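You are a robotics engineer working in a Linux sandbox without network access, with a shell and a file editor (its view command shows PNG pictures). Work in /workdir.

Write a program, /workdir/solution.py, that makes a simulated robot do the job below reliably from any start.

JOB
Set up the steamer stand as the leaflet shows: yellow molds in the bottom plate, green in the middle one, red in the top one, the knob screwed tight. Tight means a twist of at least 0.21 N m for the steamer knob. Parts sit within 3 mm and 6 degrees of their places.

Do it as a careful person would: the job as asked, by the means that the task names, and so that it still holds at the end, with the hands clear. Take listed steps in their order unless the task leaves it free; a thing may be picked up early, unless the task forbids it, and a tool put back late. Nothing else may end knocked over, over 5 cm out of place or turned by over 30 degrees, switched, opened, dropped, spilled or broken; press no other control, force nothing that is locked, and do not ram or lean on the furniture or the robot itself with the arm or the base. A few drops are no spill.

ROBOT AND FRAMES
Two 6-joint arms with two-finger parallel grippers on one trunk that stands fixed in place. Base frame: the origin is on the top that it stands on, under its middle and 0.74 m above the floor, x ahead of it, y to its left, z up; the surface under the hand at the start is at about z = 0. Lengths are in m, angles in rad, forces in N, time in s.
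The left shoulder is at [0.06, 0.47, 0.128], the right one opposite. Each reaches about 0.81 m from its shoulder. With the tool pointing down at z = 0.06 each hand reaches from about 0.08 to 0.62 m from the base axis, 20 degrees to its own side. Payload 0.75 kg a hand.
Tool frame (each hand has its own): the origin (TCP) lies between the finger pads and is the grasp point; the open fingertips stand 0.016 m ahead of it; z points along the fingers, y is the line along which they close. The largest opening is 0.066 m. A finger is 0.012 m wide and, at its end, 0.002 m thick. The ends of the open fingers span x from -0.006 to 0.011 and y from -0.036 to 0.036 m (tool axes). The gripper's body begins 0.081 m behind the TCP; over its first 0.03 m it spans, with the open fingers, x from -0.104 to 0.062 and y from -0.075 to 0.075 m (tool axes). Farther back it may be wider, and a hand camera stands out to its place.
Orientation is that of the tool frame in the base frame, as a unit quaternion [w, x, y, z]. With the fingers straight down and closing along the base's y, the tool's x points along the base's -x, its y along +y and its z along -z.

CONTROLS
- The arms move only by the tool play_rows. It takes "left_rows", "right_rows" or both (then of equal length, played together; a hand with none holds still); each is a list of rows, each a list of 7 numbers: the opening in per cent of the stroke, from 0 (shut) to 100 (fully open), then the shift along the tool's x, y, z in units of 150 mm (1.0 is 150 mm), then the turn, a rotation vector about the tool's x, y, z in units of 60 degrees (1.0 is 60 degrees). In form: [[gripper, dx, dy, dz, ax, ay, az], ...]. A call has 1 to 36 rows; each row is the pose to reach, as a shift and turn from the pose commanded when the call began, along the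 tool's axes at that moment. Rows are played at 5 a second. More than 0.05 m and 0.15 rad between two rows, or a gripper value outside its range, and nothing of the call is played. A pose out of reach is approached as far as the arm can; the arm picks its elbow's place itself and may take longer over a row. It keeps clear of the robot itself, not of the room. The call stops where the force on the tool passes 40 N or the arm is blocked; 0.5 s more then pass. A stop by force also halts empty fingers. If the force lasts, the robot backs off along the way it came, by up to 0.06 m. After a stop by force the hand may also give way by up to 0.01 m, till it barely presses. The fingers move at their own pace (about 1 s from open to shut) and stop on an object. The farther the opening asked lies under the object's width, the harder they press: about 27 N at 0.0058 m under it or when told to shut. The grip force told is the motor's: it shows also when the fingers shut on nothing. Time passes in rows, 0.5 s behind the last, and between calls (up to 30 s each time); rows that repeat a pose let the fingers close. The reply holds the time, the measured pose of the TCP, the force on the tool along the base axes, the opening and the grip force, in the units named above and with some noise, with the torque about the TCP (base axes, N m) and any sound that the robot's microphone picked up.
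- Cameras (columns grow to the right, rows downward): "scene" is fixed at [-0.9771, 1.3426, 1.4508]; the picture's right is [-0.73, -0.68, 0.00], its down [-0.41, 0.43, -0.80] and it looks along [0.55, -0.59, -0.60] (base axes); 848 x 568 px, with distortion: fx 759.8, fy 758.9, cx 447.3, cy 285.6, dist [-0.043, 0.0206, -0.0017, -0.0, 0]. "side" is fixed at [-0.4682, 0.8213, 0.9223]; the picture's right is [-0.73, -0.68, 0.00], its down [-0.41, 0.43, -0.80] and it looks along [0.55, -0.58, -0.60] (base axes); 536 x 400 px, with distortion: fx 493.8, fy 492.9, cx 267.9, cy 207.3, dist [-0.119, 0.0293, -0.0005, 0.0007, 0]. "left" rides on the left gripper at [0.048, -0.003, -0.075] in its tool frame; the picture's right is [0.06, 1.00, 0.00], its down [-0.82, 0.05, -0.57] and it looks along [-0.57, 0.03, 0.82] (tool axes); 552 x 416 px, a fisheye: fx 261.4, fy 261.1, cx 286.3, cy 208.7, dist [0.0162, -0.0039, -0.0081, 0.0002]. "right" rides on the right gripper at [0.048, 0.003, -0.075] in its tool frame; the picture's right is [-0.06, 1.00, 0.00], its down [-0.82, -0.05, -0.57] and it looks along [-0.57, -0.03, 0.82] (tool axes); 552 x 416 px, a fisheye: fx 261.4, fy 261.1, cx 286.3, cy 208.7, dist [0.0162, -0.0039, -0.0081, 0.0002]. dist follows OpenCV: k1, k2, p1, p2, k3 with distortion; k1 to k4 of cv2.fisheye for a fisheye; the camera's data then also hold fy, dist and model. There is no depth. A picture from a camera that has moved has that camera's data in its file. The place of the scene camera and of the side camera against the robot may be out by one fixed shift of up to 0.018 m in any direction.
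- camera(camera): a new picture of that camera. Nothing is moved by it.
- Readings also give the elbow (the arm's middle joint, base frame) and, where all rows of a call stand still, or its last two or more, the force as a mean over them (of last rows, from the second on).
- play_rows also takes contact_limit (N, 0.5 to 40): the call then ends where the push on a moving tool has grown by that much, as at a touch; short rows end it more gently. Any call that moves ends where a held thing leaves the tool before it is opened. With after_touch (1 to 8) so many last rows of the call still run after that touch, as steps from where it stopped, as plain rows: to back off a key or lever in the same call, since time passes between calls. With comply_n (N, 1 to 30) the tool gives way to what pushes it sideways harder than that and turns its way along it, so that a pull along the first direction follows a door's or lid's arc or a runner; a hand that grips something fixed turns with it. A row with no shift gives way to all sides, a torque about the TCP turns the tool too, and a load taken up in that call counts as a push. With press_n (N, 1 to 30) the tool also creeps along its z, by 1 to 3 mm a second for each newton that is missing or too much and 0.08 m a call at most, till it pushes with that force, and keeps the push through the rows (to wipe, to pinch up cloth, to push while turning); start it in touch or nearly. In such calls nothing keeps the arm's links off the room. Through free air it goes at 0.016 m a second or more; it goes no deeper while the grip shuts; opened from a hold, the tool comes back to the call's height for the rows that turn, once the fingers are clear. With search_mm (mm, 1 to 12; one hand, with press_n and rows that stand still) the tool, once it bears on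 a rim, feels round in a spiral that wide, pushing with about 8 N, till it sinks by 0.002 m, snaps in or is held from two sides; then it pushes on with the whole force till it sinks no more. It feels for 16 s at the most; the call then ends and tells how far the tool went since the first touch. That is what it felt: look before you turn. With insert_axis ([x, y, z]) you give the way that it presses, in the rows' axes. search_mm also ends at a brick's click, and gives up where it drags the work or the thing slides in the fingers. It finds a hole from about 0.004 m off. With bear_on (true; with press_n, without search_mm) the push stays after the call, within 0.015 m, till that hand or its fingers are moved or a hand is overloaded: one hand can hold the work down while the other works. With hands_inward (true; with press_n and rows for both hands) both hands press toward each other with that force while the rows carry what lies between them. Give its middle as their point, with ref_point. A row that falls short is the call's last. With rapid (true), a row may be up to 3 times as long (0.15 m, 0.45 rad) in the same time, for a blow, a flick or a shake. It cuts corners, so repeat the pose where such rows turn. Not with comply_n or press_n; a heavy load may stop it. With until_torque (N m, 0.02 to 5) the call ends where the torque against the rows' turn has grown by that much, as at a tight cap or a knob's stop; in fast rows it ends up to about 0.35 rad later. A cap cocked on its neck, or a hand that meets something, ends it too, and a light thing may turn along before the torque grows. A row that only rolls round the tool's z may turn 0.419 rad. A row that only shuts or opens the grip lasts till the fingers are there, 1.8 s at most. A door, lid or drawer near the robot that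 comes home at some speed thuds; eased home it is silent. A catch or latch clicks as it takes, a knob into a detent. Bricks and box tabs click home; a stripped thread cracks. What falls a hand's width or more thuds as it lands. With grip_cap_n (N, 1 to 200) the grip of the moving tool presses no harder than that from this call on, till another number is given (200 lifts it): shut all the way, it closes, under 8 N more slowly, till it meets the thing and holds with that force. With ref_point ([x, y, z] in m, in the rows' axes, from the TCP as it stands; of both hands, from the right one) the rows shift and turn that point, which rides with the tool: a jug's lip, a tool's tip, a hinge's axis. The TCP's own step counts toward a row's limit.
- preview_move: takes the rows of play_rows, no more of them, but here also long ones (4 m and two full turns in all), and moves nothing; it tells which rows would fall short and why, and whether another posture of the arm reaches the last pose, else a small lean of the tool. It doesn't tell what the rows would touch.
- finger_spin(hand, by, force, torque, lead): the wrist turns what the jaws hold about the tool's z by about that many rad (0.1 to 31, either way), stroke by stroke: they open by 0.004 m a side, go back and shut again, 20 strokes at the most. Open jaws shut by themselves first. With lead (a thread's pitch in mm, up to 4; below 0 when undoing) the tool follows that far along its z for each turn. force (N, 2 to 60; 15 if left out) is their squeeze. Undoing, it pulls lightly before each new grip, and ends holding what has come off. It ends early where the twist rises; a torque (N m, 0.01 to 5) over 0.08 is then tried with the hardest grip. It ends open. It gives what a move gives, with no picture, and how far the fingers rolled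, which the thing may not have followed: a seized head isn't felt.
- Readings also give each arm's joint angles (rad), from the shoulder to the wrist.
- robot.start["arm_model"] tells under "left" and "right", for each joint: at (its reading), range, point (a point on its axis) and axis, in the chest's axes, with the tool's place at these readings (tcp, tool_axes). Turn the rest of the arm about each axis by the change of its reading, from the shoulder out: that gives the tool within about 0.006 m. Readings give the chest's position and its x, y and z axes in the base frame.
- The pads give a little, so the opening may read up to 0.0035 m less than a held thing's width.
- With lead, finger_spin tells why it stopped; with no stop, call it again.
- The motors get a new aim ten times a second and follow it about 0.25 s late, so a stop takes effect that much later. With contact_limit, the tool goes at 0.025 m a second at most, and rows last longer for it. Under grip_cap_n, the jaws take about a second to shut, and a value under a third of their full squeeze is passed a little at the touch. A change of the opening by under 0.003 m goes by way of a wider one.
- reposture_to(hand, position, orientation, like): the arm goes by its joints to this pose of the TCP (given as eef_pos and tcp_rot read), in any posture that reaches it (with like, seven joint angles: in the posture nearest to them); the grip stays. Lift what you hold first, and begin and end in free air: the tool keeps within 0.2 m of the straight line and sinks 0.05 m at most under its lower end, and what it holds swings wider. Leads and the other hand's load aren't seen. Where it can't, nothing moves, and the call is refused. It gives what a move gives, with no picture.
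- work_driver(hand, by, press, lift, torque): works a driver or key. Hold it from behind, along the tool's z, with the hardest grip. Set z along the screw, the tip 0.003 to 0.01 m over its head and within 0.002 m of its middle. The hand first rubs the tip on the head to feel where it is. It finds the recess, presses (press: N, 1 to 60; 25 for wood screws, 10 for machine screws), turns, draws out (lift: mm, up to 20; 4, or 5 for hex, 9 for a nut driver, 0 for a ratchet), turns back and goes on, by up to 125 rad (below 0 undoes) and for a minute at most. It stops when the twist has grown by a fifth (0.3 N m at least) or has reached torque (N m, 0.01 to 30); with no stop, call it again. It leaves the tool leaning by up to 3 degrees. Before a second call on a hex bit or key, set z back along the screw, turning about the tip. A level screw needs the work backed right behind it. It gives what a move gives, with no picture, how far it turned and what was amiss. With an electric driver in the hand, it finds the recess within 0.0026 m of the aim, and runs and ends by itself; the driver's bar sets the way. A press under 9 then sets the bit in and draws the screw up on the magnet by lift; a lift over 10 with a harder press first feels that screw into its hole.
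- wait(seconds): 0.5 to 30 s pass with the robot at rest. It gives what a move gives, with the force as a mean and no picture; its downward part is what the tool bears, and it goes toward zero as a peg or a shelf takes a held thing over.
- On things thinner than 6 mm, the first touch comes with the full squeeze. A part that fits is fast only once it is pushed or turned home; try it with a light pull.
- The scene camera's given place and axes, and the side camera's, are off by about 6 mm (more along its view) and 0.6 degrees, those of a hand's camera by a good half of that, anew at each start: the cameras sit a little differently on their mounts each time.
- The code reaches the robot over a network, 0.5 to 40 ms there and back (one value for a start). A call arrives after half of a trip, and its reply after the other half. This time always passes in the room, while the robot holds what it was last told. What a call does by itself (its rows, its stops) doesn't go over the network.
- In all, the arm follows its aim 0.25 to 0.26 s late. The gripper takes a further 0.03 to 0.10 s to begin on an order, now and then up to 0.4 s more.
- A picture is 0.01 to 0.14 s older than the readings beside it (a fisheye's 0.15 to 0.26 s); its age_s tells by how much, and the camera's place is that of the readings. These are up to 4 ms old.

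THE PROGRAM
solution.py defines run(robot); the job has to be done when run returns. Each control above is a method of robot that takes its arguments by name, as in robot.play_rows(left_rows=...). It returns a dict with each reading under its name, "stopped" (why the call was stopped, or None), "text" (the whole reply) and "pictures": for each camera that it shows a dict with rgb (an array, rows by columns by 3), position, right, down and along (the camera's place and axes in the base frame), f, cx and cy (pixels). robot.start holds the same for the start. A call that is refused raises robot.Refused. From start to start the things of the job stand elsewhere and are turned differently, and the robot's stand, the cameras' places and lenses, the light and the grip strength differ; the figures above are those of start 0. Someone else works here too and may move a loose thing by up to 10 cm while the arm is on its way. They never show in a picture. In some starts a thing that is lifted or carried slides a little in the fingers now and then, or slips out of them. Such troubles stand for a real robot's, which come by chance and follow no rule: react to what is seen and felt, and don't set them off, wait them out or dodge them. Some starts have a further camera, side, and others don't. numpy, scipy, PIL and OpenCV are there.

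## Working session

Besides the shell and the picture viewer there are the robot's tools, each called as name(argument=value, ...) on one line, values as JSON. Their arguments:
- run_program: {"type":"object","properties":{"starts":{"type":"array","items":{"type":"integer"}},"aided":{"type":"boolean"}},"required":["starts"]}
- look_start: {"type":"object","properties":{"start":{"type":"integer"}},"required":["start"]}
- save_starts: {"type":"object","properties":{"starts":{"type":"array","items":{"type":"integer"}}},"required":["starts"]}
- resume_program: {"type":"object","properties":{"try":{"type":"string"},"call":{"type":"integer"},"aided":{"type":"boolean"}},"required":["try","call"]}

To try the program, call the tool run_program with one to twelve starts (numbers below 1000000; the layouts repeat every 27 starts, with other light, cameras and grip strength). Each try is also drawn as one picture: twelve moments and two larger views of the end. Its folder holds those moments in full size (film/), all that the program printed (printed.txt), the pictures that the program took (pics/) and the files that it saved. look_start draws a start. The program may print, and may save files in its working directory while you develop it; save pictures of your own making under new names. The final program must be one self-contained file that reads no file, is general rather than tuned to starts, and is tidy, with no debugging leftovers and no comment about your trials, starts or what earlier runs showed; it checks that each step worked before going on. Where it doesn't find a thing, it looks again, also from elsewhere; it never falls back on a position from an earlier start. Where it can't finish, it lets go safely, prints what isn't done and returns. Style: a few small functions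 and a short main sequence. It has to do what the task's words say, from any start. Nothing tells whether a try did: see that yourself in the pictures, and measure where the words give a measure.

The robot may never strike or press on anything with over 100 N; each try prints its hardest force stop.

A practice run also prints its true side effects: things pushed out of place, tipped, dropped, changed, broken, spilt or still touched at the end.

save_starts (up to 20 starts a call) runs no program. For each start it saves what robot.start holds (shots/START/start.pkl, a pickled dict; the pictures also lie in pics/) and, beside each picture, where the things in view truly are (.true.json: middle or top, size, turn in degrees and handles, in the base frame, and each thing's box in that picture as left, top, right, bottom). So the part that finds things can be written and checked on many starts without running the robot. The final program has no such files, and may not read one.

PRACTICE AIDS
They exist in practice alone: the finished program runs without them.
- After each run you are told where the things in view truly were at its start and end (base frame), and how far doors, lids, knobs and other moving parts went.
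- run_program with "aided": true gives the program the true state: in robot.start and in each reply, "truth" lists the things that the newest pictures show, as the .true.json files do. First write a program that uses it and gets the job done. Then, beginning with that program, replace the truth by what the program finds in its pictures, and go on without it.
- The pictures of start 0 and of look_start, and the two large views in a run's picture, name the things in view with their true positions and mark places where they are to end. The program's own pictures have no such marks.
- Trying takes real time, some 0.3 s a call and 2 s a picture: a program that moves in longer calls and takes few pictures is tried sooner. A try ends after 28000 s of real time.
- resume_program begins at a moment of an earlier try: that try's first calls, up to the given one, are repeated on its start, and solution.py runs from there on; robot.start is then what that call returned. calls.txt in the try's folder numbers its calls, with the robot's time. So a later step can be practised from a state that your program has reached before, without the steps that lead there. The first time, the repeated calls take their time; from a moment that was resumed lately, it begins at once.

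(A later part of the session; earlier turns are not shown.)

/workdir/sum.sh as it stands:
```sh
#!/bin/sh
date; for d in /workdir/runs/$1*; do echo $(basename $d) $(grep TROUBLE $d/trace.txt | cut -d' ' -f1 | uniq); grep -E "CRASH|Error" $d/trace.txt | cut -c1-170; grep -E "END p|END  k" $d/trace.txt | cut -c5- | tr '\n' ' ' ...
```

run_program(starts=[108,127,136,137,138,140,142,144,145,147,149,159], aided=true)

```text
start 108: the program ran to its end; ended at 1273 s after 605 calls; force stops 0; side effects: none; picture: runs/027_start108/film.png
truly, at the start (base frame, m): steamer foot middle [0.223, 0.068, 0.091], turned 30.0 degrees; steamer plate middle [0.217, 0.468, 0.033], turned -179.0 degrees; batter mold middle [0.245, -0.1, 0.024], turned -95.0 degrees; batter mold middle [0.302, -0.24, 0.024], turned -95.0 degrees; batter mold middle [0.378, -0.18, 0.024], turned -95.0 degrees; steamer plate middle [0.201, 0.259, 0.033], turned 29.0 degrees; batter mold middle [0.239, -0.167, 0.024], turned -95.0 degrees; batter mold middle [0.315, -0.107, 0.024], turned -95.0 degrees; batter mold middle [0.372, -0.247, 0.024], turned -95.0 degrees; steamer plate middle [0.399, 0.347, 0.033], turned -32.0 degrees; batter mold middle [0.233, -0.234, 0.024], turned -95.0 degrees; batter mold middle [0.309, -0.174, 0.024], turned -95.0 degrees; batter mold middle [0.404, -0.101, 0.024], turned -109.0 degrees; steamer knob middle [0.296, -0.311, 0.028], turned -95.0 degrees; steamer mold board middle [0.306, -0.207, 0.005], turned -95.0 degrees; steamer stand leaflet middle [0.586, -0.038, 0.133], turned -87.0 degrees
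truly, at the end (base frame, m): steamer foot middle [0.242, 0.045, 0.091], turned 26.0 degrees; steamer plate middle [0.242, 0.045, 0.142], turned -25.0 degrees; batter mold middle [0.22, 0.079, 0.032], turned 148.0 degrees; batter mold middle [0.224, 0.008, 0.033], turned 57.0 degrees; batter mold middle [0.282, 0.046, 0.033], turned 101.0 degrees; steamer plate middle [0.242, 0.045, 0.052], turned 93.0 degrees; batter mold middle [0.282, 0.049, 0.077], turned 40.0 degrees; batter mold middle [0.218, 0.078, 0.077], turned -76.0 degrees; batter mold middle [0.224, 0.008, 0.077], turned 24.0 degrees; steamer plate middle [0.242, 0.045, 0.097], turned -145.0 degrees; batter mold middle [0.225, 0.008, 0.122], turned -10.0 degrees; batter mold middle [0.281, 0.048, 0.122], turned -81.0 degrees; batter mold middle [0.219, 0.078, 0.122], turned -97.0 degrees; steamer knob middle [0.242, 0.045, 0.182], turned -122.0 degrees; steamer plate board middle [0.333, 0.349, 0.005], turned -92.0 degrees; steamer mold board middle [0.306, -0.207, 0.005], turned -95.0 degrees

start 127: the program ran to its end; ended at 1404 s after 675 calls; force stops 0; side effects: none; picture: runs/027_start127/film.png
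truly, at the start (base frame, m): steamer foot middle [0.381, 0.074, 0.091], turned 168.0 degrees; steamer plate middle [0.28, 0.43, 0.033], turned -87.0 degrees; batter mold middle [0.172, -0.143, 0.014], turned -114.0 degrees; batter mold middle [0.337, -0.257, 0.024], turned -91.0 degrees; batter mold middle [0.408, -0.192, 0.024], turned -91.0 degrees; steamer plate middle [0.288, 0.282, 0.033], turned -87.0 degrees; batter mold middle [0.268, -0.189, 0.024], turned -91.0 degrees; batter mold middle [0.34, -0.123, 0.024], turned -91.0 degrees; batter mold middle [0.407, -0.259, 0.024], turned -91.0 degrees; steamer plate middle [0.414, 0.363, 0.033], turned -27.0 degrees; batter mold middle [0.267, -0.256, 0.024], turned -91.0 degrees; batter mold middle [0.338, -0.19, 0.024], turned -91.0 degrees; batter mold middle [0.41, -0.125, 0.024], turned -91.0 degrees; steamer knob middle [0.336, -0.328, 0.028], turned -91.0 degrees; steamer plate board middle [0.348, 0.36, 0.005], turned -87.0 degrees; steamer mold board middle [0.338, -0.223, 0.005], turned -91.0 degrees
truly, at the end (base frame, m): steamer foot middle [0.262, 0.039, 0.091], turned 162.0 degrees; steamer plate middle [0.262, 0.038, 0.142], turned -19.0 degrees; batter mold middle [0.238, 0.07, 0.032], turned -136.0 degrees; batter mold middle [0.247, 0.002, 0.033], turned 27.0 degrees; batter mold middle [0.302, 0.044, 0.032], turned 101.0 degrees; steamer plate middle [0.262, 0.038, 0.052], turned -22.0 degrees; batter mold middle [0.235, 0.07, 0.077], turned 156.0 degrees; batter mold middle [0.248, 0.002, 0.077], turned -101.0 degrees; batter mold middle [0.3, 0.046, 0.077], turned 68.0 degrees; steamer plate middle [0.261, 0.039, 0.097], turned -140.0 degrees; batter mold middle [0.25, 0.0, 0.122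], turned -146.0 degrees; batter mold middle [0.302, 0.046, 0.122], turned -71.0 degrees; batter mold middle [0.236, 0.069, 0.122], turned -162.0 degrees; steamer knob middle [0.262, 0.039, 0.182], turned -27.0 degrees; steamer plate board middle [0.348, 0.36, 0.005], turned -87.0 degrees; steamer mold board middle [0.338, -0.223, 0.005], turned -91.0 degrees
Trouble: the left arm stopped: stopped in row 10 (left hand): the held thing left the tool; the commanded pose is now the measured one

start 136: the program ran to its end; ended at 1265 s after 607 calls; force stops 0; side effects: none; picture: runs/027_start136/film.png
truly, at the start (base frame, m): steamer foot middle [0.206, 0.064, 0.091], turned -96.0 degrees; steamer plate middle [0.226, 0.444, 0.033], turned -90.0 degrees; batter mold middle [0.221, -0.062, 0.024], turned -101.0 degrees; batter mold middle [0.264, -0.207, 0.024], turned -101.0 degrees; batter mold middle [0.346, -0.154, 0.024], turned -101.0 degrees; steamer plate middle [0.226, 0.296, 0.033], turned -90.0 degrees; batter mold middle [0.208, -0.128, 0.024], turned -101.0 degrees; batter mold middle [0.29, -0.075, 0.024], turned -101.0 degrees; batter mold middle [0.333, -0.22, 0.024], turned -101.0 degrees; steamer plate middle [0.356, 0.37, 0.033], turned -30.0 degrees; batter mold middle [0.195, -0.193, 0.024], turned -101.0 degrees; batter mold middle [0.277, -0.141, 0.024], turned -101.0 degrees; batter mold middle [0.409, -0.096, 0.019], turned 108.0 degrees; steamer knob middle [0.25, -0.276, 0.028], turned -101.0 degrees; steamer mold board middle [0.271, -0.173, 0.005], turned -101.0 degrees; steamer stand leaflet middle [0.556, 0.072, 0.133], turned -90.0 degrees
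truly, at the end (base frame, m): steamer foot middle [0.258, 0.059, 0.091], turned -100.0 degrees; steamer plate middle [0.258, 0.059, 0.142], turned 92.0 degrees; batter mold middle [0.237, 0.093, 0.032], turned 131.0 degrees; batter mold middle [0.24, 0.023, 0.032], turned 50.0 degrees; batter mold middle [0.299, 0.061, 0.033], turned -96.0 degrees; steamer plate middle [0.258, 0.059, 0.052], turned -28.0 degrees; batter mold middle [0.299, 0.061, 0.077], turned -109.0 degrees; batter mold middle [0.237, 0.092, 0.077], turned 145.0 degrees; batter mold middle [0.24, 0.023, 0.077], turned -154.0 degrees; steamer plate middle [0.258, 0.059, 0.097], turned -148.0 degrees; batter mold middle [0.298, 0.06, 0.122], turned 41.0 degrees; batter mold middle [0.237, 0.092, 0.122], turned 110.0 degrees; batter mold middle [0.24, 0.023, 0.122], turned -131.0 degrees; steamer knob middle [0.258, 0.059, 0.182], turned 147.0 degrees; steamer plate board middle [0.29, 0.37, 0.005], turned -90.0 degrees; steamer mold board middle [0.271, -0.173, 0.005], turned -101.0 degrees

start 137: the program ran to its end; ended at 1359 s after 674 calls; force stops 0; side effects: none; picture: runs/027_start137/film.png
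truly, at the start (base frame, m): steamer foot middle [0.241, 0.049, 0.091], turned 8.0 degrees; steamer plate middle [0.276, 0.394, 0.033], turned -90.0 degrees; batter mold middle [0.179, -0.148, 0.014], turned -100.0 degrees; batter mold middle [0.343, -0.297, 0.024], turned -87.0 degrees; batter mold middle [0.41, -0.226, 0.024], turned -87.0 degrees; steamer plate middle [0.186, 0.225, 0.03], turned 101.0 degrees; batter mold middle [0.27, -0.234, 0.024], turned -87.0 degrees; batter mold middle [0.336, -0.163, 0.024], turned -87.0 degrees; batter mold middle [0.413, -0.293, 0.024], turned -87.0 degrees; steamer plate middle [0.406, 0.32, 0.033], turned -30.0 degrees; batter mold middle [0.274, -0.301, 0.024], turned -87.0 degrees; batter mold middle [0.34, -0.23, 0.024], turned -87.0 degrees; batter mold middle [0.406, -0.159, 0.024], turned -87.0 degrees; steamer knob middle [0.347, -0.368, 0.028], turned -87.0 degrees; steamer mold board middle [0.342, -0.263, 0.005], turned -87.0 degrees; steamer plate board middle [0.34, 0.32, 0.005], turned -90.0 degrees
truly, at the end (base frame, m): steamer foot middle [0.241, 0.049, 0.091], turned 7.0 degrees; steamer plate middle [0.241, 0.049, 0.142], turned -22.0 degrees; batter mold middle [0.216, 0.081, 0.032], turned 156.0 degrees; batter mold middle [0.227, 0.012, 0.033], turned 62.0 degrees; batter mold middle [0.281, 0.054, 0.033], turned 92.0 degrees; steamer plate middle [0.241, 0.049, 0.052], turned -141.0 degrees; batter mold middle [0.281, 0.055, 0.077], turned 61.0 degrees; batter mold middle [0.216, 0.08, 0.077], turned -66.0 degrees; batter mold middle [0.227, 0.012, 0.077], turned -7.0 degrees; steamer plate middle [0.241, 0.049, 0.097], turned -141.0 degrees; batter mold middle [0.227, 0.012, 0.122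], turned 51.0 degrees; batter mold middle [0.281, 0.055, 0.122], turned -51.0 degrees; batter mold middle [0.218, 0.08, 0.122], turned -60.0 degrees; steamer knob middle [0.241, 0.049, 0.182], turned -121.0 degrees; steamer plate board middle [0.34, 0.32, 0.005], turned -90.0 degrees; steamer mold board middle [0.342, -0.263, 0.005], turned -87.0 degrees
Trouble: the left arm stopped: stopped in row 7 (left hand): the held thing left the tool; the commanded pose is now the measured one

start 138: the program ran to its end; ended at 1245 s after 608 calls; force stops 0; side effects: none; picture: runs/027_start138/film.png
truly, at the start (base frame, m): steamer foot middle [0.262, -0.001, 0.091], turned -36.0 degrees; steamer plate middle [0.276, 0.394, 0.033], turned -90.0 degrees; batter mold middle [0.248, -0.162, 0.024], turned -86.0 degrees; batter mold middle [0.327, -0.291, 0.024], turned -86.0 degrees; batter mold middle [0.392, -0.22, 0.024], turned -86.0 degrees; steamer plate middle [0.197, 0.221, 0.032], turned -125.0 degrees; batter mold middle [0.253, -0.229, 0.024], turned -86.0 degrees; batter mold middle [0.318, -0.158, 0.024], turned -86.0 degrees; batter mold middle [0.397, -0.287, 0.024], turned -86.0 degrees; steamer plate middle [0.406, 0.32, 0.033], turned -30.0 degrees; batter mold middle [0.257, -0.296, 0.024], turned -86.0 degrees; batter mold middle [0.322, -0.224, 0.024], turned -86.0 degrees; batter mold middle [0.388, -0.153, 0.024], turned -86.0 degrees; steamer knob middle [0.332, -0.362, 0.028], turned -86.0 degrees; steamer mold board middle [0.325, -0.257, 0.005], turned -86.0 degrees; steamer stand leaflet middle [0.605, 0.03, 0.133], turned -90.0 degrees
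truly, at the end (base frame, m): steamer foot middle [0.247, 0.033, 0.091], turned -40.0 degrees; steamer plate middle [0.247, 0.033, 0.142], turned -27.0 degrees; batter mold middle [0.227, 0.068, 0.032], turned -76.0 degrees; batter mold middle [0.229, -0.002, 0.033], turned 44.0 degrees; batter mold middle [0.287, 0.035, 0.032], turned 45.0 degrees; steamer plate middle [0.248, 0.033, 0.052], turned -28.0 degrees; batter mold middle [0.23, -0.002, 0.077], turned -42.0 degrees; batter mold middle [0.226, 0.068, 0.077], turned 166.0 degrees; batter mold middle [0.288, 0.036, 0.077], turned -44.0 degrees; steamer plate middle [0.248, 0.033, 0.097], turned -147.0 degrees; batter mold middle [0.229, -0.002, 0.122], turned 34.0 degrees; batter mold middle [0.287, 0.036, 0.122], turned -74.0 degrees; batter mold middle [0.226, 0.066, 0.122], turned -73.0 degrees; steamer knob middle [0.247, 0.033, 0.182], turned -9.0 degrees; steamer plate board middle [0.34, 0.32, 0.005], turned -90.0 degrees; steamer mold board middle [0.325, -0.257, 0.005], turned -86.0 degrees

start 140: the program ran to its end; ended at 1339 s after 683 calls; force stops 0; side effects: none; picture: runs/027_start140/film.png
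truly, at the start (base frame, m): steamer foot middle [0.302, 0.082, 0.091], turned 51.0 degrees; steamer plate middle [0.276, 0.444, 0.033], turned -90.0 degrees; batter mold middle [0.248, -0.098, 0.024], turned -90.0 degrees; batter mold middle [0.319, -0.232, 0.024], turned -90.0 degrees; batter mold middle [0.441, -0.16, 0.018], turned -81.0 degrees; steamer plate middle [0.276, 0.296, 0.033], turned -90.0 degrees; batter mold middle [0.194, -0.158, 0.018], turned 21.0 degrees; batter mold middle [0.318, -0.098, 0.024], turned -90.0 degrees; batter mold middle [0.405, -0.229, 0.024], turned 109.0 degrees; steamer plate middle [0.406, 0.37, 0.033], turned -30.0 degrees; batter mold middle [0.249, -0.232, 0.024], turned -90.0 degrees; batter mold middle [0.319, -0.165, 0.024], turned -90.0 degrees; batter mold middle [0.388, -0.098, 0.024], turned -90.0 degrees; steamer knob middle [0.319, -0.303, 0.028], turned -90.0 degrees; steamer mold board middle [0.319, -0.198, 0.005], turned -90.0 degrees; steamer plate board middle [0.34, 0.37, 0.005], turned -90.0 degrees
truly, at the end (base frame, m): steamer foot middle [0.265, 0.04, 0.091], turned 42.0 degrees; steamer plate middle [0.265, 0.041, 0.142], turned -26.0 degrees; batter mold middle [0.243, 0.074, 0.032], turned 135.0 degrees; batter mold middle [0.305, 0.044, 0.032], turned 85.0 degrees; batter mold middle [0.247, 0.005, 0.033], turned 43.0 degrees; steamer plate middle [0.265, 0.041, 0.052], turned -26.0 degrees; batter mold middle [0.247, 0.005, 0.077], turned -68.0 degrees; batter mold middle [0.243, 0.075, 0.077], turned 146.0 degrees; batter mold middle [0.304, 0.043, 0.077], turned -96.0 degrees; steamer plate middle [0.265, 0.04, 0.097], turned -146.0 degrees; batter mold middle [0.247, 0.005, 0.122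], turned -149.0 degrees; batter mold middle [0.305, 0.044, 0.122], turned 45.0 degrees; batter mold middle [0.244, 0.073, 0.122], turned -97.0 degrees; steamer knob middle [0.265, 0.04, 0.182], turned -127.0 degrees; steamer plate board middle [0.34, 0.37, 0.005], turned -90.0 degrees; steamer mold board middle [0.319, -0.198, 0.005], turned -90.0 degrees

start 142: the program ran to its end; ended at 1691 s after 637 calls; force stops 0; side effects: none; picture: runs/027_start142/film.png
truly, at the start (base frame, m): steamer foot middle [0.197, -0.049, 0.091], turned 129.0 degrees; steamer plate middle [0.276, 0.344, 0.033], turned -90.0 degrees; batter mold middle [0.2, -0.196, 0.014], turned -90.0 degrees; batter mold middle [0.34, -0.344, 0.024], turned -90.0 degrees; batter mold middle [0.41, -0.277, 0.024], turned -90.0 degrees; steamer plate middle [0.276, 0.196, 0.033], turned -90.0 degrees; batter mold middle [0.206, -0.273, 0.018], turned -19.0 degrees; batter mold middle [0.34, -0.21, 0.024], turned -90.0 degrees; batter mold middle [0.41, -0.344, 0.024], turned -90.0 degrees; steamer plate middle [0.406, 0.27, 0.033], turned -30.0 degrees; batter mold middle [0.27, -0.344, 0.024], turned -90.0 degrees; batter mold middle [0.34, -0.277, 0.024], turned -90.0 degrees; batter mold middle [0.41, -0.21, 0.024], turned -90.0 degrees; steamer knob middle [0.34, -0.415, 0.028], turned -90.0 degrees; steamer mold board middle [0.34, -0.31, 0.005], turned -90.0 degrees; steamer plate board middle [0.34, 0.27, 0.005], turned -90.0 degrees
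truly, at the end (base frame, m): steamer foot middle [0.165, 0.017, 0.091], turned 132.0 degrees; steamer plate middle [0.276, 0.344, 0.033], turned -90.0 degrees; batter mold middle [0.139, 0.047, 0.033], turned 46.0 degrees; batter mold middle [0.204, 0.023, 0.033], turned -52.0 degrees; batter mold middle [0.15, -0.021, 0.033], turned -51.0 degrees; steamer plate middle [0.164, 0.017, 0.053], turned -21.0 degrees; batter mold middle [0.206, -0.273, 0.018], turned -19.0 degrees; batter mold middle [0.34, -0.21, 0.024], turned -90.0 degrees; batter mold middle [0.41, -0.344, 0.024], turned -90.0 degrees; steamer plate middle [0.165, 0.017, 0.098], turned -141.0 degrees; batter mold middle [0.27, -0.344, 0.024], turned -90.0 degrees; batter mold middle [0.34, -0.277, 0.024], turned -90.0 degrees; batter mold middle [0.41, -0.21, 0.024], turned -90.0 degrees; steamer knob middle [0.34, -0.415, 0.028], turned -90.0 degrees; steamer mold board middle [0.34, -0.31, 0.005], turned -90.0 degrees; steamer plate board middle [0.34, 0.27, 0.005], turned -90.0 degrees
Trouble: the right hand has no room
Trouble: there is no sure way to grip the yellow mold
Trouble: there is no sure way to grip the yellow mold
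Trouble: there is no sure way to grip the yellow mold
Trouble: there is no sure way to grip the yellow mold
Trouble: there is no sure way to grip the green mold
Trouble: there is no sure way to grip the green mold
Trouble: there is no sure way to grip the green mold
Trouble: there is no sure way to grip the green mold
Trouble: there is no sure way to grip the green mold
Trouble: there is no sure way to grip the green mold
Trouble: there is no sure way to grip the green mold
Trouble: there is no sure way to grip the green mold
Not done: green molds, plate 3, red molds, knob

start 144: the program ran to its end; ended at 1307 s after 641 calls; force stops 0; side effects: none; picture: runs/027_start144/film.png
truly, at the start (base frame, m): steamer foot middle [0.319, -0.005, 0.091], turned 71.0 degrees; steamer plate middle [0.223, 0.427, 0.033], turned 3.0 degrees; batter mold middle [0.196, -0.145, 0.019], turned -53.0 degrees; batter mold middle [0.315, -0.289, 0.024], turned -91.0 degrees; batter mold middle [0.443, -0.218, 0.018], turned -93.0 degrees; steamer plate middle [0.282, 0.252, 0.033], turned -86.0 degrees; batter mold middle [0.246, -0.221, 0.024], turned -91.0 degrees; batter mold middle [0.317, -0.155, 0.024], turned -91.0 degrees; batter mold middle [0.385, -0.29, 0.024], turned -91.0 degrees; steamer plate middle [0.407, 0.335, 0.033], turned -26.0 degrees; batter mold middle [0.245, -0.288, 0.024], turned -91.0 degrees; batter mold middle [0.316, -0.222, 0.024], turned -91.0 degrees; batter mold middle [0.442, -0.162, 0.018], turned -7.0 degrees; steamer knob middle [0.315, -0.36, 0.028], turned -91.0 degrees; steamer mold board middle [0.316, -0.255, 0.005], turned -91.0 degrees; steamer stand leaflet middle [0.612, -0.01, 0.133], turned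 -93.0 degrees
truly, at the end (base frame, m): steamer foot middle [0.255, 0.048, 0.091], turned 59.0 degrees; steamer plate middle [0.255, 0.047, 0.142], turned 97.0 degrees; batter mold middle [0.295, 0.051, 0.033], turned -84.0 degrees; batter mold middle [0.232, 0.08, 0.032], turned -67.0 degrees; batter mold middle [0.239, 0.012, 0.032], turned -32.0 degrees; steamer plate middle [0.256, 0.047, 0.052], turned -25.0 degrees; batter mold middle [0.24, 0.011, 0.077], turned -177.0 degrees; batter mold middle [0.232, 0.08, 0.077], turned -72.0 degrees; batter mold middle [0.295, 0.051, 0.077], turned -54.0 degrees; steamer plate middle [0.255, 0.047, 0.097], turned -144.0 degrees; batter mold middle [0.295, 0.052, 0.122], turned -92.0 degrees; batter mold middle [0.231, 0.079, 0.122], turned 163.0 degrees; batter mold middle [0.239, 0.01, 0.122], turned 17.0 degrees; steamer knob middle [0.255, 0.048, 0.182], turned -3.0 degrees; steamer mold board middle [0.316, -0.255, 0.005], turned -91.0 degrees; steamer plate board middle [0.341, 0.33, 0.005], turned -86.0 degrees

start 145: the program ran to its end; ended at 1333 s after 666 calls; force stops 0; side effects: none; picture: runs/027_start145/film.png
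truly, at the start (base frame, m): steamer foot middle [0.349, -0.004, 0.091], turned -153.0 degrees; steamer plate middle [0.211, 0.444, 0.033], turned 93.0 degrees; batter mold middle [0.27, -0.141, 0.024], turned -96.0 degrees; batter mold middle [0.326, -0.282, 0.024], turned -96.0 degrees; batter mold middle [0.44, -0.223, 0.024], turned -41.0 degrees; steamer plate middle [0.301, 0.216, 0.032], turned -4.0 degrees; batter mold middle [0.263, -0.208, 0.024], turned -96.0 degrees; batter mold middle [0.34, -0.149, 0.024], turned -96.0 degrees; batter mold middle [0.395, -0.289, 0.024], turned -96.0 degrees; steamer plate middle [0.475, 0.396, 0.033], turned 83.0 degrees; batter mold middle [0.256, -0.275, 0.024], turned -96.0 degrees; batter mold middle [0.333, -0.215, 0.024], turned -96.0 degrees; batter mold middle [0.467, -0.152, 0.018], turned 98.0 degrees; steamer knob middle [0.337, -0.346, 0.028], turned 38.0 degrees; steamer mold board middle [0.329, -0.248, 0.005], turned -96.0 degrees; steamer stand leaflet middle [0.612, 0.043, 0.133], turned -92.0 degrees
truly, at the end (base frame, m): steamer foot middle [0.258, 0.044, 0.091], turned -168.0 degrees; steamer plate middle [0.258, 0.044, 0.142], turned -157.0 degrees; batter mold middle [0.242, 0.08, 0.033], turned -91.0 degrees; batter mold middle [0.235, 0.011, 0.032], turned 49.0 degrees; batter mold middle [0.298, 0.04, 0.032], turned 133.0 degrees; steamer plate middle [0.258, 0.044, 0.052], turned 85.0 degrees; batter mold middle [0.298, 0.04, 0.077], turned -101.0 degrees; batter mold middle [0.241, 0.08, 0.077], turned 148.0 degrees; batter mold middle [0.235, 0.012, 0.077], turned -33.0 degrees; steamer plate middle [0.259, 0.044, 0.097], turned 85.0 degrees; batter mold middle [0.298, 0.038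, 0.122], turned 56.0 degrees; batter mold middle [0.243, 0.081, 0.122], turned -79.0 degrees; batter mold middle [0.235, 0.013, 0.122], turned 161.0 degrees; steamer knob middle [0.258, 0.044, 0.182], turned 135.0 degrees; steamer mold board middle [0.329, -0.248, 0.005], turned -96.0 degrees; steamer plate board middle [0.348, 0.369, 0.005], turned -87.0 degrees

start 147: the program ran to its end; ended at 774 s after 295 calls; force stops 0; side effects: none; picture: runs/027_start147/film.png
truly, at the start (base frame, m): steamer foot middle [0.407, -0.057, 0.091], turned -32.0 degrees; steamer plate middle [0.245, 0.402, 0.033], turned 15.0 degrees; batter mold middle [0.253, -0.23, 0.024], turned -84.0 degrees; batter mold middle [0.337, -0.355, 0.024], turned -84.0 degrees; batter mold middle [0.399, -0.281, 0.024], turned -84.0 degrees; steamer plate middle [0.193, 0.198, 0.031], turned -21.0 degrees; batter mold middle [0.26, -0.296, 0.024], turned -84.0 degrees; batter mold middle [0.322, -0.222, 0.024], turned -84.0 degrees; batter mold middle [0.425, -0.343, 0.024], turned -92.0 degrees; steamer plate middle [0.469, 0.32, 0.033], turned -89.0 degrees; batter mold middle [0.267, -0.363, 0.024], turned -84.0 degrees; batter mold middle [0.33, -0.289, 0.024], turned -84.0 degrees; batter mold middle [0.392, -0.215, 0.024], turned -84.0 degrees; steamer knob middle [0.345, -0.426, 0.028], turned -84.0 degrees; steamer stand leaflet middle [0.609, -0.043, 0.133], turned -89.0 degrees; steamer plate board middle [0.34, 0.302, 0.005], turned -90.0 degrees
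truly, at the end (base frame, m): steamer foot middle [0.407, -0.057, 0.091], turned -32.0 degrees; steamer plate middle [0.245, 0.402, 0.033], turned 15.0 degrees; batter mold middle [0.253, -0.23, 0.024], turned -84.0 degrees; batter mold middle [0.337, -0.355, 0.024], turned -84.0 degrees; batter mold middle [0.399, -0.281, 0.024], turned -84.0 degrees; steamer plate middle [0.193, 0.198, 0.031], turned -21.0 degrees; batter mold middle [0.26, -0.296, 0.024], turned -84.0 degrees; batter mold middle [0.322, -0.222, 0.024], turned -84.0 degrees; batter mold middle [0.425, -0.343, 0.024], turned -92.0 degrees; steamer plate middle [0.469, 0.32, 0.033], turned -89.0 degrees; batter mold middle [0.267, -0.363, 0.024], turned -84.0 degrees; batter mold middle [0.33, -0.289, 0.024], turned -84.0 degrees; batter mold middle [0.392, -0.215, 0.024], turned -84.0 degrees; steamer knob middle [0.345, -0.426, 0.028], turned -84.0 degrees; steamer mold board middle [0.333, -0.322, 0.005], turned -84.0 degrees; steamer plate board middle [0.34, 0.302, 0.005], turned -90.0 degrees
Trouble: the left hand has no room
Trouble: the left hand has no room
Trouble: the left hand has no room
Trouble: the left hand has no room
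Trouble: the left hand has no room
Trouble: the left hand has no room
Trouble: the left hand has no room
Trouble: the left hand has no room
Not done: arm calibration, plate 1, yellow molds, plate 2, green molds, plate 3, red molds, knob

start 149: the program ran to its end; ended at 1395 s after 664 calls; force stops 0; side effects: none; picture: runs/027_start149/film.png
truly, at the start (base frame, m): steamer foot middle [0.237, 0.032, 0.091], turned -81.0 degrees; steamer plate middle [0.226, 0.444, 0.033], turned -90.0 degrees; batter mold middle [0.18, -0.087, 0.018], turned -39.0 degrees; batter mold middle [0.274, -0.255, 0.024], turned -101.0 degrees; batter mold middle [0.356, -0.203, 0.024], turned -101.0 degrees; steamer plate middle [0.159, 0.286, 0.033], turned 13.0 degrees; batter mold middle [0.219, -0.176, 0.024], turned -101.0 degrees; batter mold middle [0.3, -0.124, 0.024], turned -101.0 degrees; batter mold middle [0.343, -0.269, 0.024], turned -101.0 degrees; steamer plate middle [0.356, 0.37, 0.033], turned -30.0 degrees; batter mold middle [0.206, -0.241, 0.024], turned -101.0 degrees; batter mold middle [0.287, -0.189, 0.024], turned -101.0 degrees; batter mold middle [0.369, -0.137, 0.024], turned -101.0 degrees; steamer knob middle [0.26, -0.325, 0.028], turned -101.0 degrees; steamer mold board middle [0.281, -0.222, 0.005], turned -101.0 degrees; steamer stand leaflet middle [0.553, 0.054, 0.133], turned -89.0 degrees
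truly, at the end (base frame, m): steamer foot middle [0.234, 0.031, 0.091], turned -84.0 degrees; steamer plate middle [0.234, 0.031, 0.142], turned 97.0 degrees; batter mold middle [0.219, -0.006, 0.032], turned -66.0 degrees; batter mold middle [0.274, 0.036, 0.032], turned 101.0 degrees; batter mold middle [0.209, 0.062, 0.032], turned 152.0 degrees; steamer plate middle [0.234, 0.031, 0.052], turned 98.0 degrees; batter mold middle [0.274, 0.036, 0.077], turned 56.0 degrees; batter mold middle [0.209, 0.062, 0.077], turned -93.0 degrees; batter mold middle [0.218, -0.006, 0.077], turned 26.0 degrees; steamer plate middle [0.234, 0.03, 0.097], turned -142.0 degrees; batter mold middle [0.273, 0.036, 0.122], turned 56.0 degrees; batter mold middle [0.218, -0.006, 0.122], turned 53.0 degrees; batter mold middle [0.209, 0.063, 0.122], turned -83.0 degrees; steamer knob middle [0.234, 0.031, 0.182], turned 148.0 degrees; steamer plate board middle [0.29, 0.37, 0.005], turned -90.0 degrees; steamer mold board middle [0.281, -0.222, 0.005], turned -101.0 degrees
Trouble: the right arm stopped: stopped in row 7 (right hand): the held thing left the tool; the commanded pose is now the measured one

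start 159: the program ran to its end; ended at 1408 s after 686 calls; force stops 0; side effects: none; picture: runs/027_start159/film.png
truly, at the start (base frame, m): steamer foot middle [0.193, 0.055, 0.091], turned 158.0 degrees; steamer plate middle [0.276, 0.394, 0.033], turned -90.0 degrees; batter mold middle [0.217, -0.131, 0.018], turned 12.0 degrees; batter mold middle [0.332, -0.298, 0.024], turned -97.0 degrees; batter mold middle [0.409, -0.24, 0.024], turned -97.0 degrees; steamer plate middle [0.276, 0.246, 0.033], turned -90.0 degrees; batter mold middle [0.27, -0.224, 0.024], turned -97.0 degrees; batter mold middle [0.348, -0.165, 0.024], turned -97.0 degrees; batter mold middle [0.402, -0.307, 0.024], turned -97.0 degrees; steamer plate middle [0.406, 0.32, 0.033], turned -30.0 degrees; batter mold middle [0.262, -0.29, 0.024], turned -97.0 degrees; batter mold middle [0.34, -0.232, 0.024], turned -97.0 degrees; batter mold middle [0.417, -0.173, 0.024], turned -97.0 degrees; steamer knob middle [0.324, -0.369, 0.028], turned -97.0 degrees; steamer stand leaflet middle [0.605, 0.03, 0.133], turned -90.0 degrees; steamer mold board middle [0.336, -0.265, 0.005], turned -97.0 degrees
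truly, at the end (base frame, m): steamer foot middle [0.239, 0.05, 0.091], turned 153.0 degrees; steamer plate middle [0.239, 0.05, 0.142], turned -21.0 degrees; batter mold middle [0.223, 0.012, 0.032], turned -71.0 degrees; batter mold middle [0.278, 0.055, 0.032], turned 82.0 degrees; batter mold middle [0.214, 0.081, 0.033], turned -170.0 degrees; steamer plate middle [0.239, 0.05, 0.052], turned -21.0 degrees; batter mold middle [0.213, 0.08, 0.077], turned -76.0 degrees; batter mold middle [0.224, 0.012, 0.077], turned -111.0 degrees; batter mold middle [0.278, 0.057, 0.077], turned 58.0 degrees; steamer plate middle [0.238, 0.05, 0.097], turned -141.0 degrees; batter mold middle [0.225, 0.012, 0.122], turned -147.0 degrees; batter mold middle [0.278, 0.056, 0.122], turned 45.0 degrees; batter mold middle [0.214, 0.08, 0.122], turned -171.0 degrees; steamer knob middle [0.239, 0.05, 0.182], turned -26.0 degrees; steamer plate board middle [0.34, 0.32, 0.005], turned -90.0 degrees; steamer mold board middle [0.336, -0.265, 0.005], turned -97.0 degrees
```

```bash
cd /workdir && cp -r src old/src_027 && ./sum.sh 027 | tail -60 && wc -l src/*.py
```

```text
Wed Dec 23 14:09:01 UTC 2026
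027_start108
plate r0 z52 t0 y93; r0 z97 t0 y95; r0 z142 t0 y95;  knob r0 z182 t0 y238; ;
 line 4 -0 1 -1 -0 -1 0
131 torques 0.0625 [0.31 0.35 0.44 0.36] [2.2, -4.8, 15.5] 0.0312
027_start127 27
plate r1 z52 t0 y98; r1 z97 t0 y100; r1 z142 t0 y101;  knob r0 z182 t0 y333; ;
 line -1 1 -1 -1 -1 -1
143 torques 0.04 [0.26 0.27 0.28 0.3 0.33 0.38 0.37 0.49] [-1.4, 2.2, 9.7] 0.0312
027_start136
plate r0 z52 t0 y92; r0 z97 t0 y92; r0 z142 t0 y92;  knob r0 z182 t0 y147; ;
 line 0 -0 -0 -0 0 -0
125 torques 0.03 [0.25 0.27 0.25 0.32 0.46 0.42] [-0.8, 0.7, 9.8] 0.0312
027_start137 84
plate r0 z52 t0 y99; r0 z97 t0 y99; r0 z142 t0 y98;  knob r0 z182 t0 y239; ;
 line -0 -0 -0 -0 4 0 1
135 torques 0.0875 [0.28 0.34 0.38 0.34 0.46] [-0.2, -4.0, 14.7] 0.0312
027_start138
plate r1 z52 t0 y92; r1 z97 t0 y93; r0 z142 t0 y93;  knob r0 z182 t0 y351; ;
 line 0 -0 -1 -0 -0 0
133 torques 0.0725 [0.22 0.21 0.26 0.3 0.29 0.33 0.36 0.43 0.52] [0.0, -0.6, 18.2] 0.031
027_start140
plate r1 z52 t0 y94; r0 z97 t0 y94; r1 z142 t0 y94;  knob r0 z182 t0 y233; ;
 line 1 2 -1 -0 -1 -0
130 torques 0.105 [0.2 0.29 0.24 0.3 0.34 0.36 0.3 0.34 0.3 0.29 0.28 0.3 0.24 0.3 0.36 0.4 0.42] [-1.5, 0.4, 10.1] 0.0314
027_start142 10 55 70 85 100 151 166 181 196 211 226 241 256
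plate r345 z33 t0 y30; r1 z53 t0 y99; r0 z98 t0 y99;  knob r466 z28 t0 y270; END  mold r293 z18 t59; r287 z24 t0; r436 z24 t0; r376 z24 t0; r342 z24 t0; r334 z24 t0;;
 line 0 0 0
027_start144
plate r1 z52 t0 y95; r1 z97 t0 y96; r1 z142 t0 y97;  knob r0 z182 t0 y357; ;
 line -0 -1 -4 -1 -1 -0 0
129 torques 0.0575 [0.23 0.3 0.26 0.29 0.39 0.4 0.39] [-2.4, 4.0, 7.5] 0.031
027_start145
plate r0 z52 t0 y85; r1 z97 t0 y85; r0 z142 t0 y83;  knob r0 z182 t0 y135; ;
 line 0 -0 0 0 0 2
133 torques 0.0775 [0.23 0.25 0.3 0.35 0.38 0.44] [0.5, -2.7, 15.6] 0.0312
027_start147 12 30 48 68 87 107 125 143
plate r333 z31 t8 y99; r487 z33 t0 y15; r382 z33 t0 y31;  knob r374 z28 t0 y276; END  mold r232 z24 t0; r306 z24 t0; r224 z24 t0; r281 z24 t0; r186 z24 t0; r287 z24 t0; r337 z24 t0; r244 z24 t0; r159 z24 t0;;
 line
027_start149 115
plate r0 z52 t0 y98; r1 z97 t0 y98; r0 z142 t0 y97;  knob r0 z182 t0 y148; ;
 line 0 -1 -0 0 1 0
153 torques 0.0625 [0.2 0.23 0.25 0.27 0.31 0.34 0.39 0.46] [-0.4, 1.0, 12.4] 0.031
027_start159
plate r0 z52 t0 y99; r1 z97 t0 y99; r0 z142 t0 y99;  knob r0 z182 t0 y334; ;
 line -0 -15 -1 -0 -1 -1 -4 -0
149 torques 0.075 [0.22 0.26 0.32 0.34 0.38 0.42] [-0.8, -0.4, 13.0] 0.031
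   91 src/a_geometry.py
  127 src/b_view.py
  101 src/c_models.py
  232 src/d_arm.py
   96 src/e_parts.py
  176 src/f_bench.py
  276 src/g_steps.py
   28 src/z_main.py
 1127 total
```

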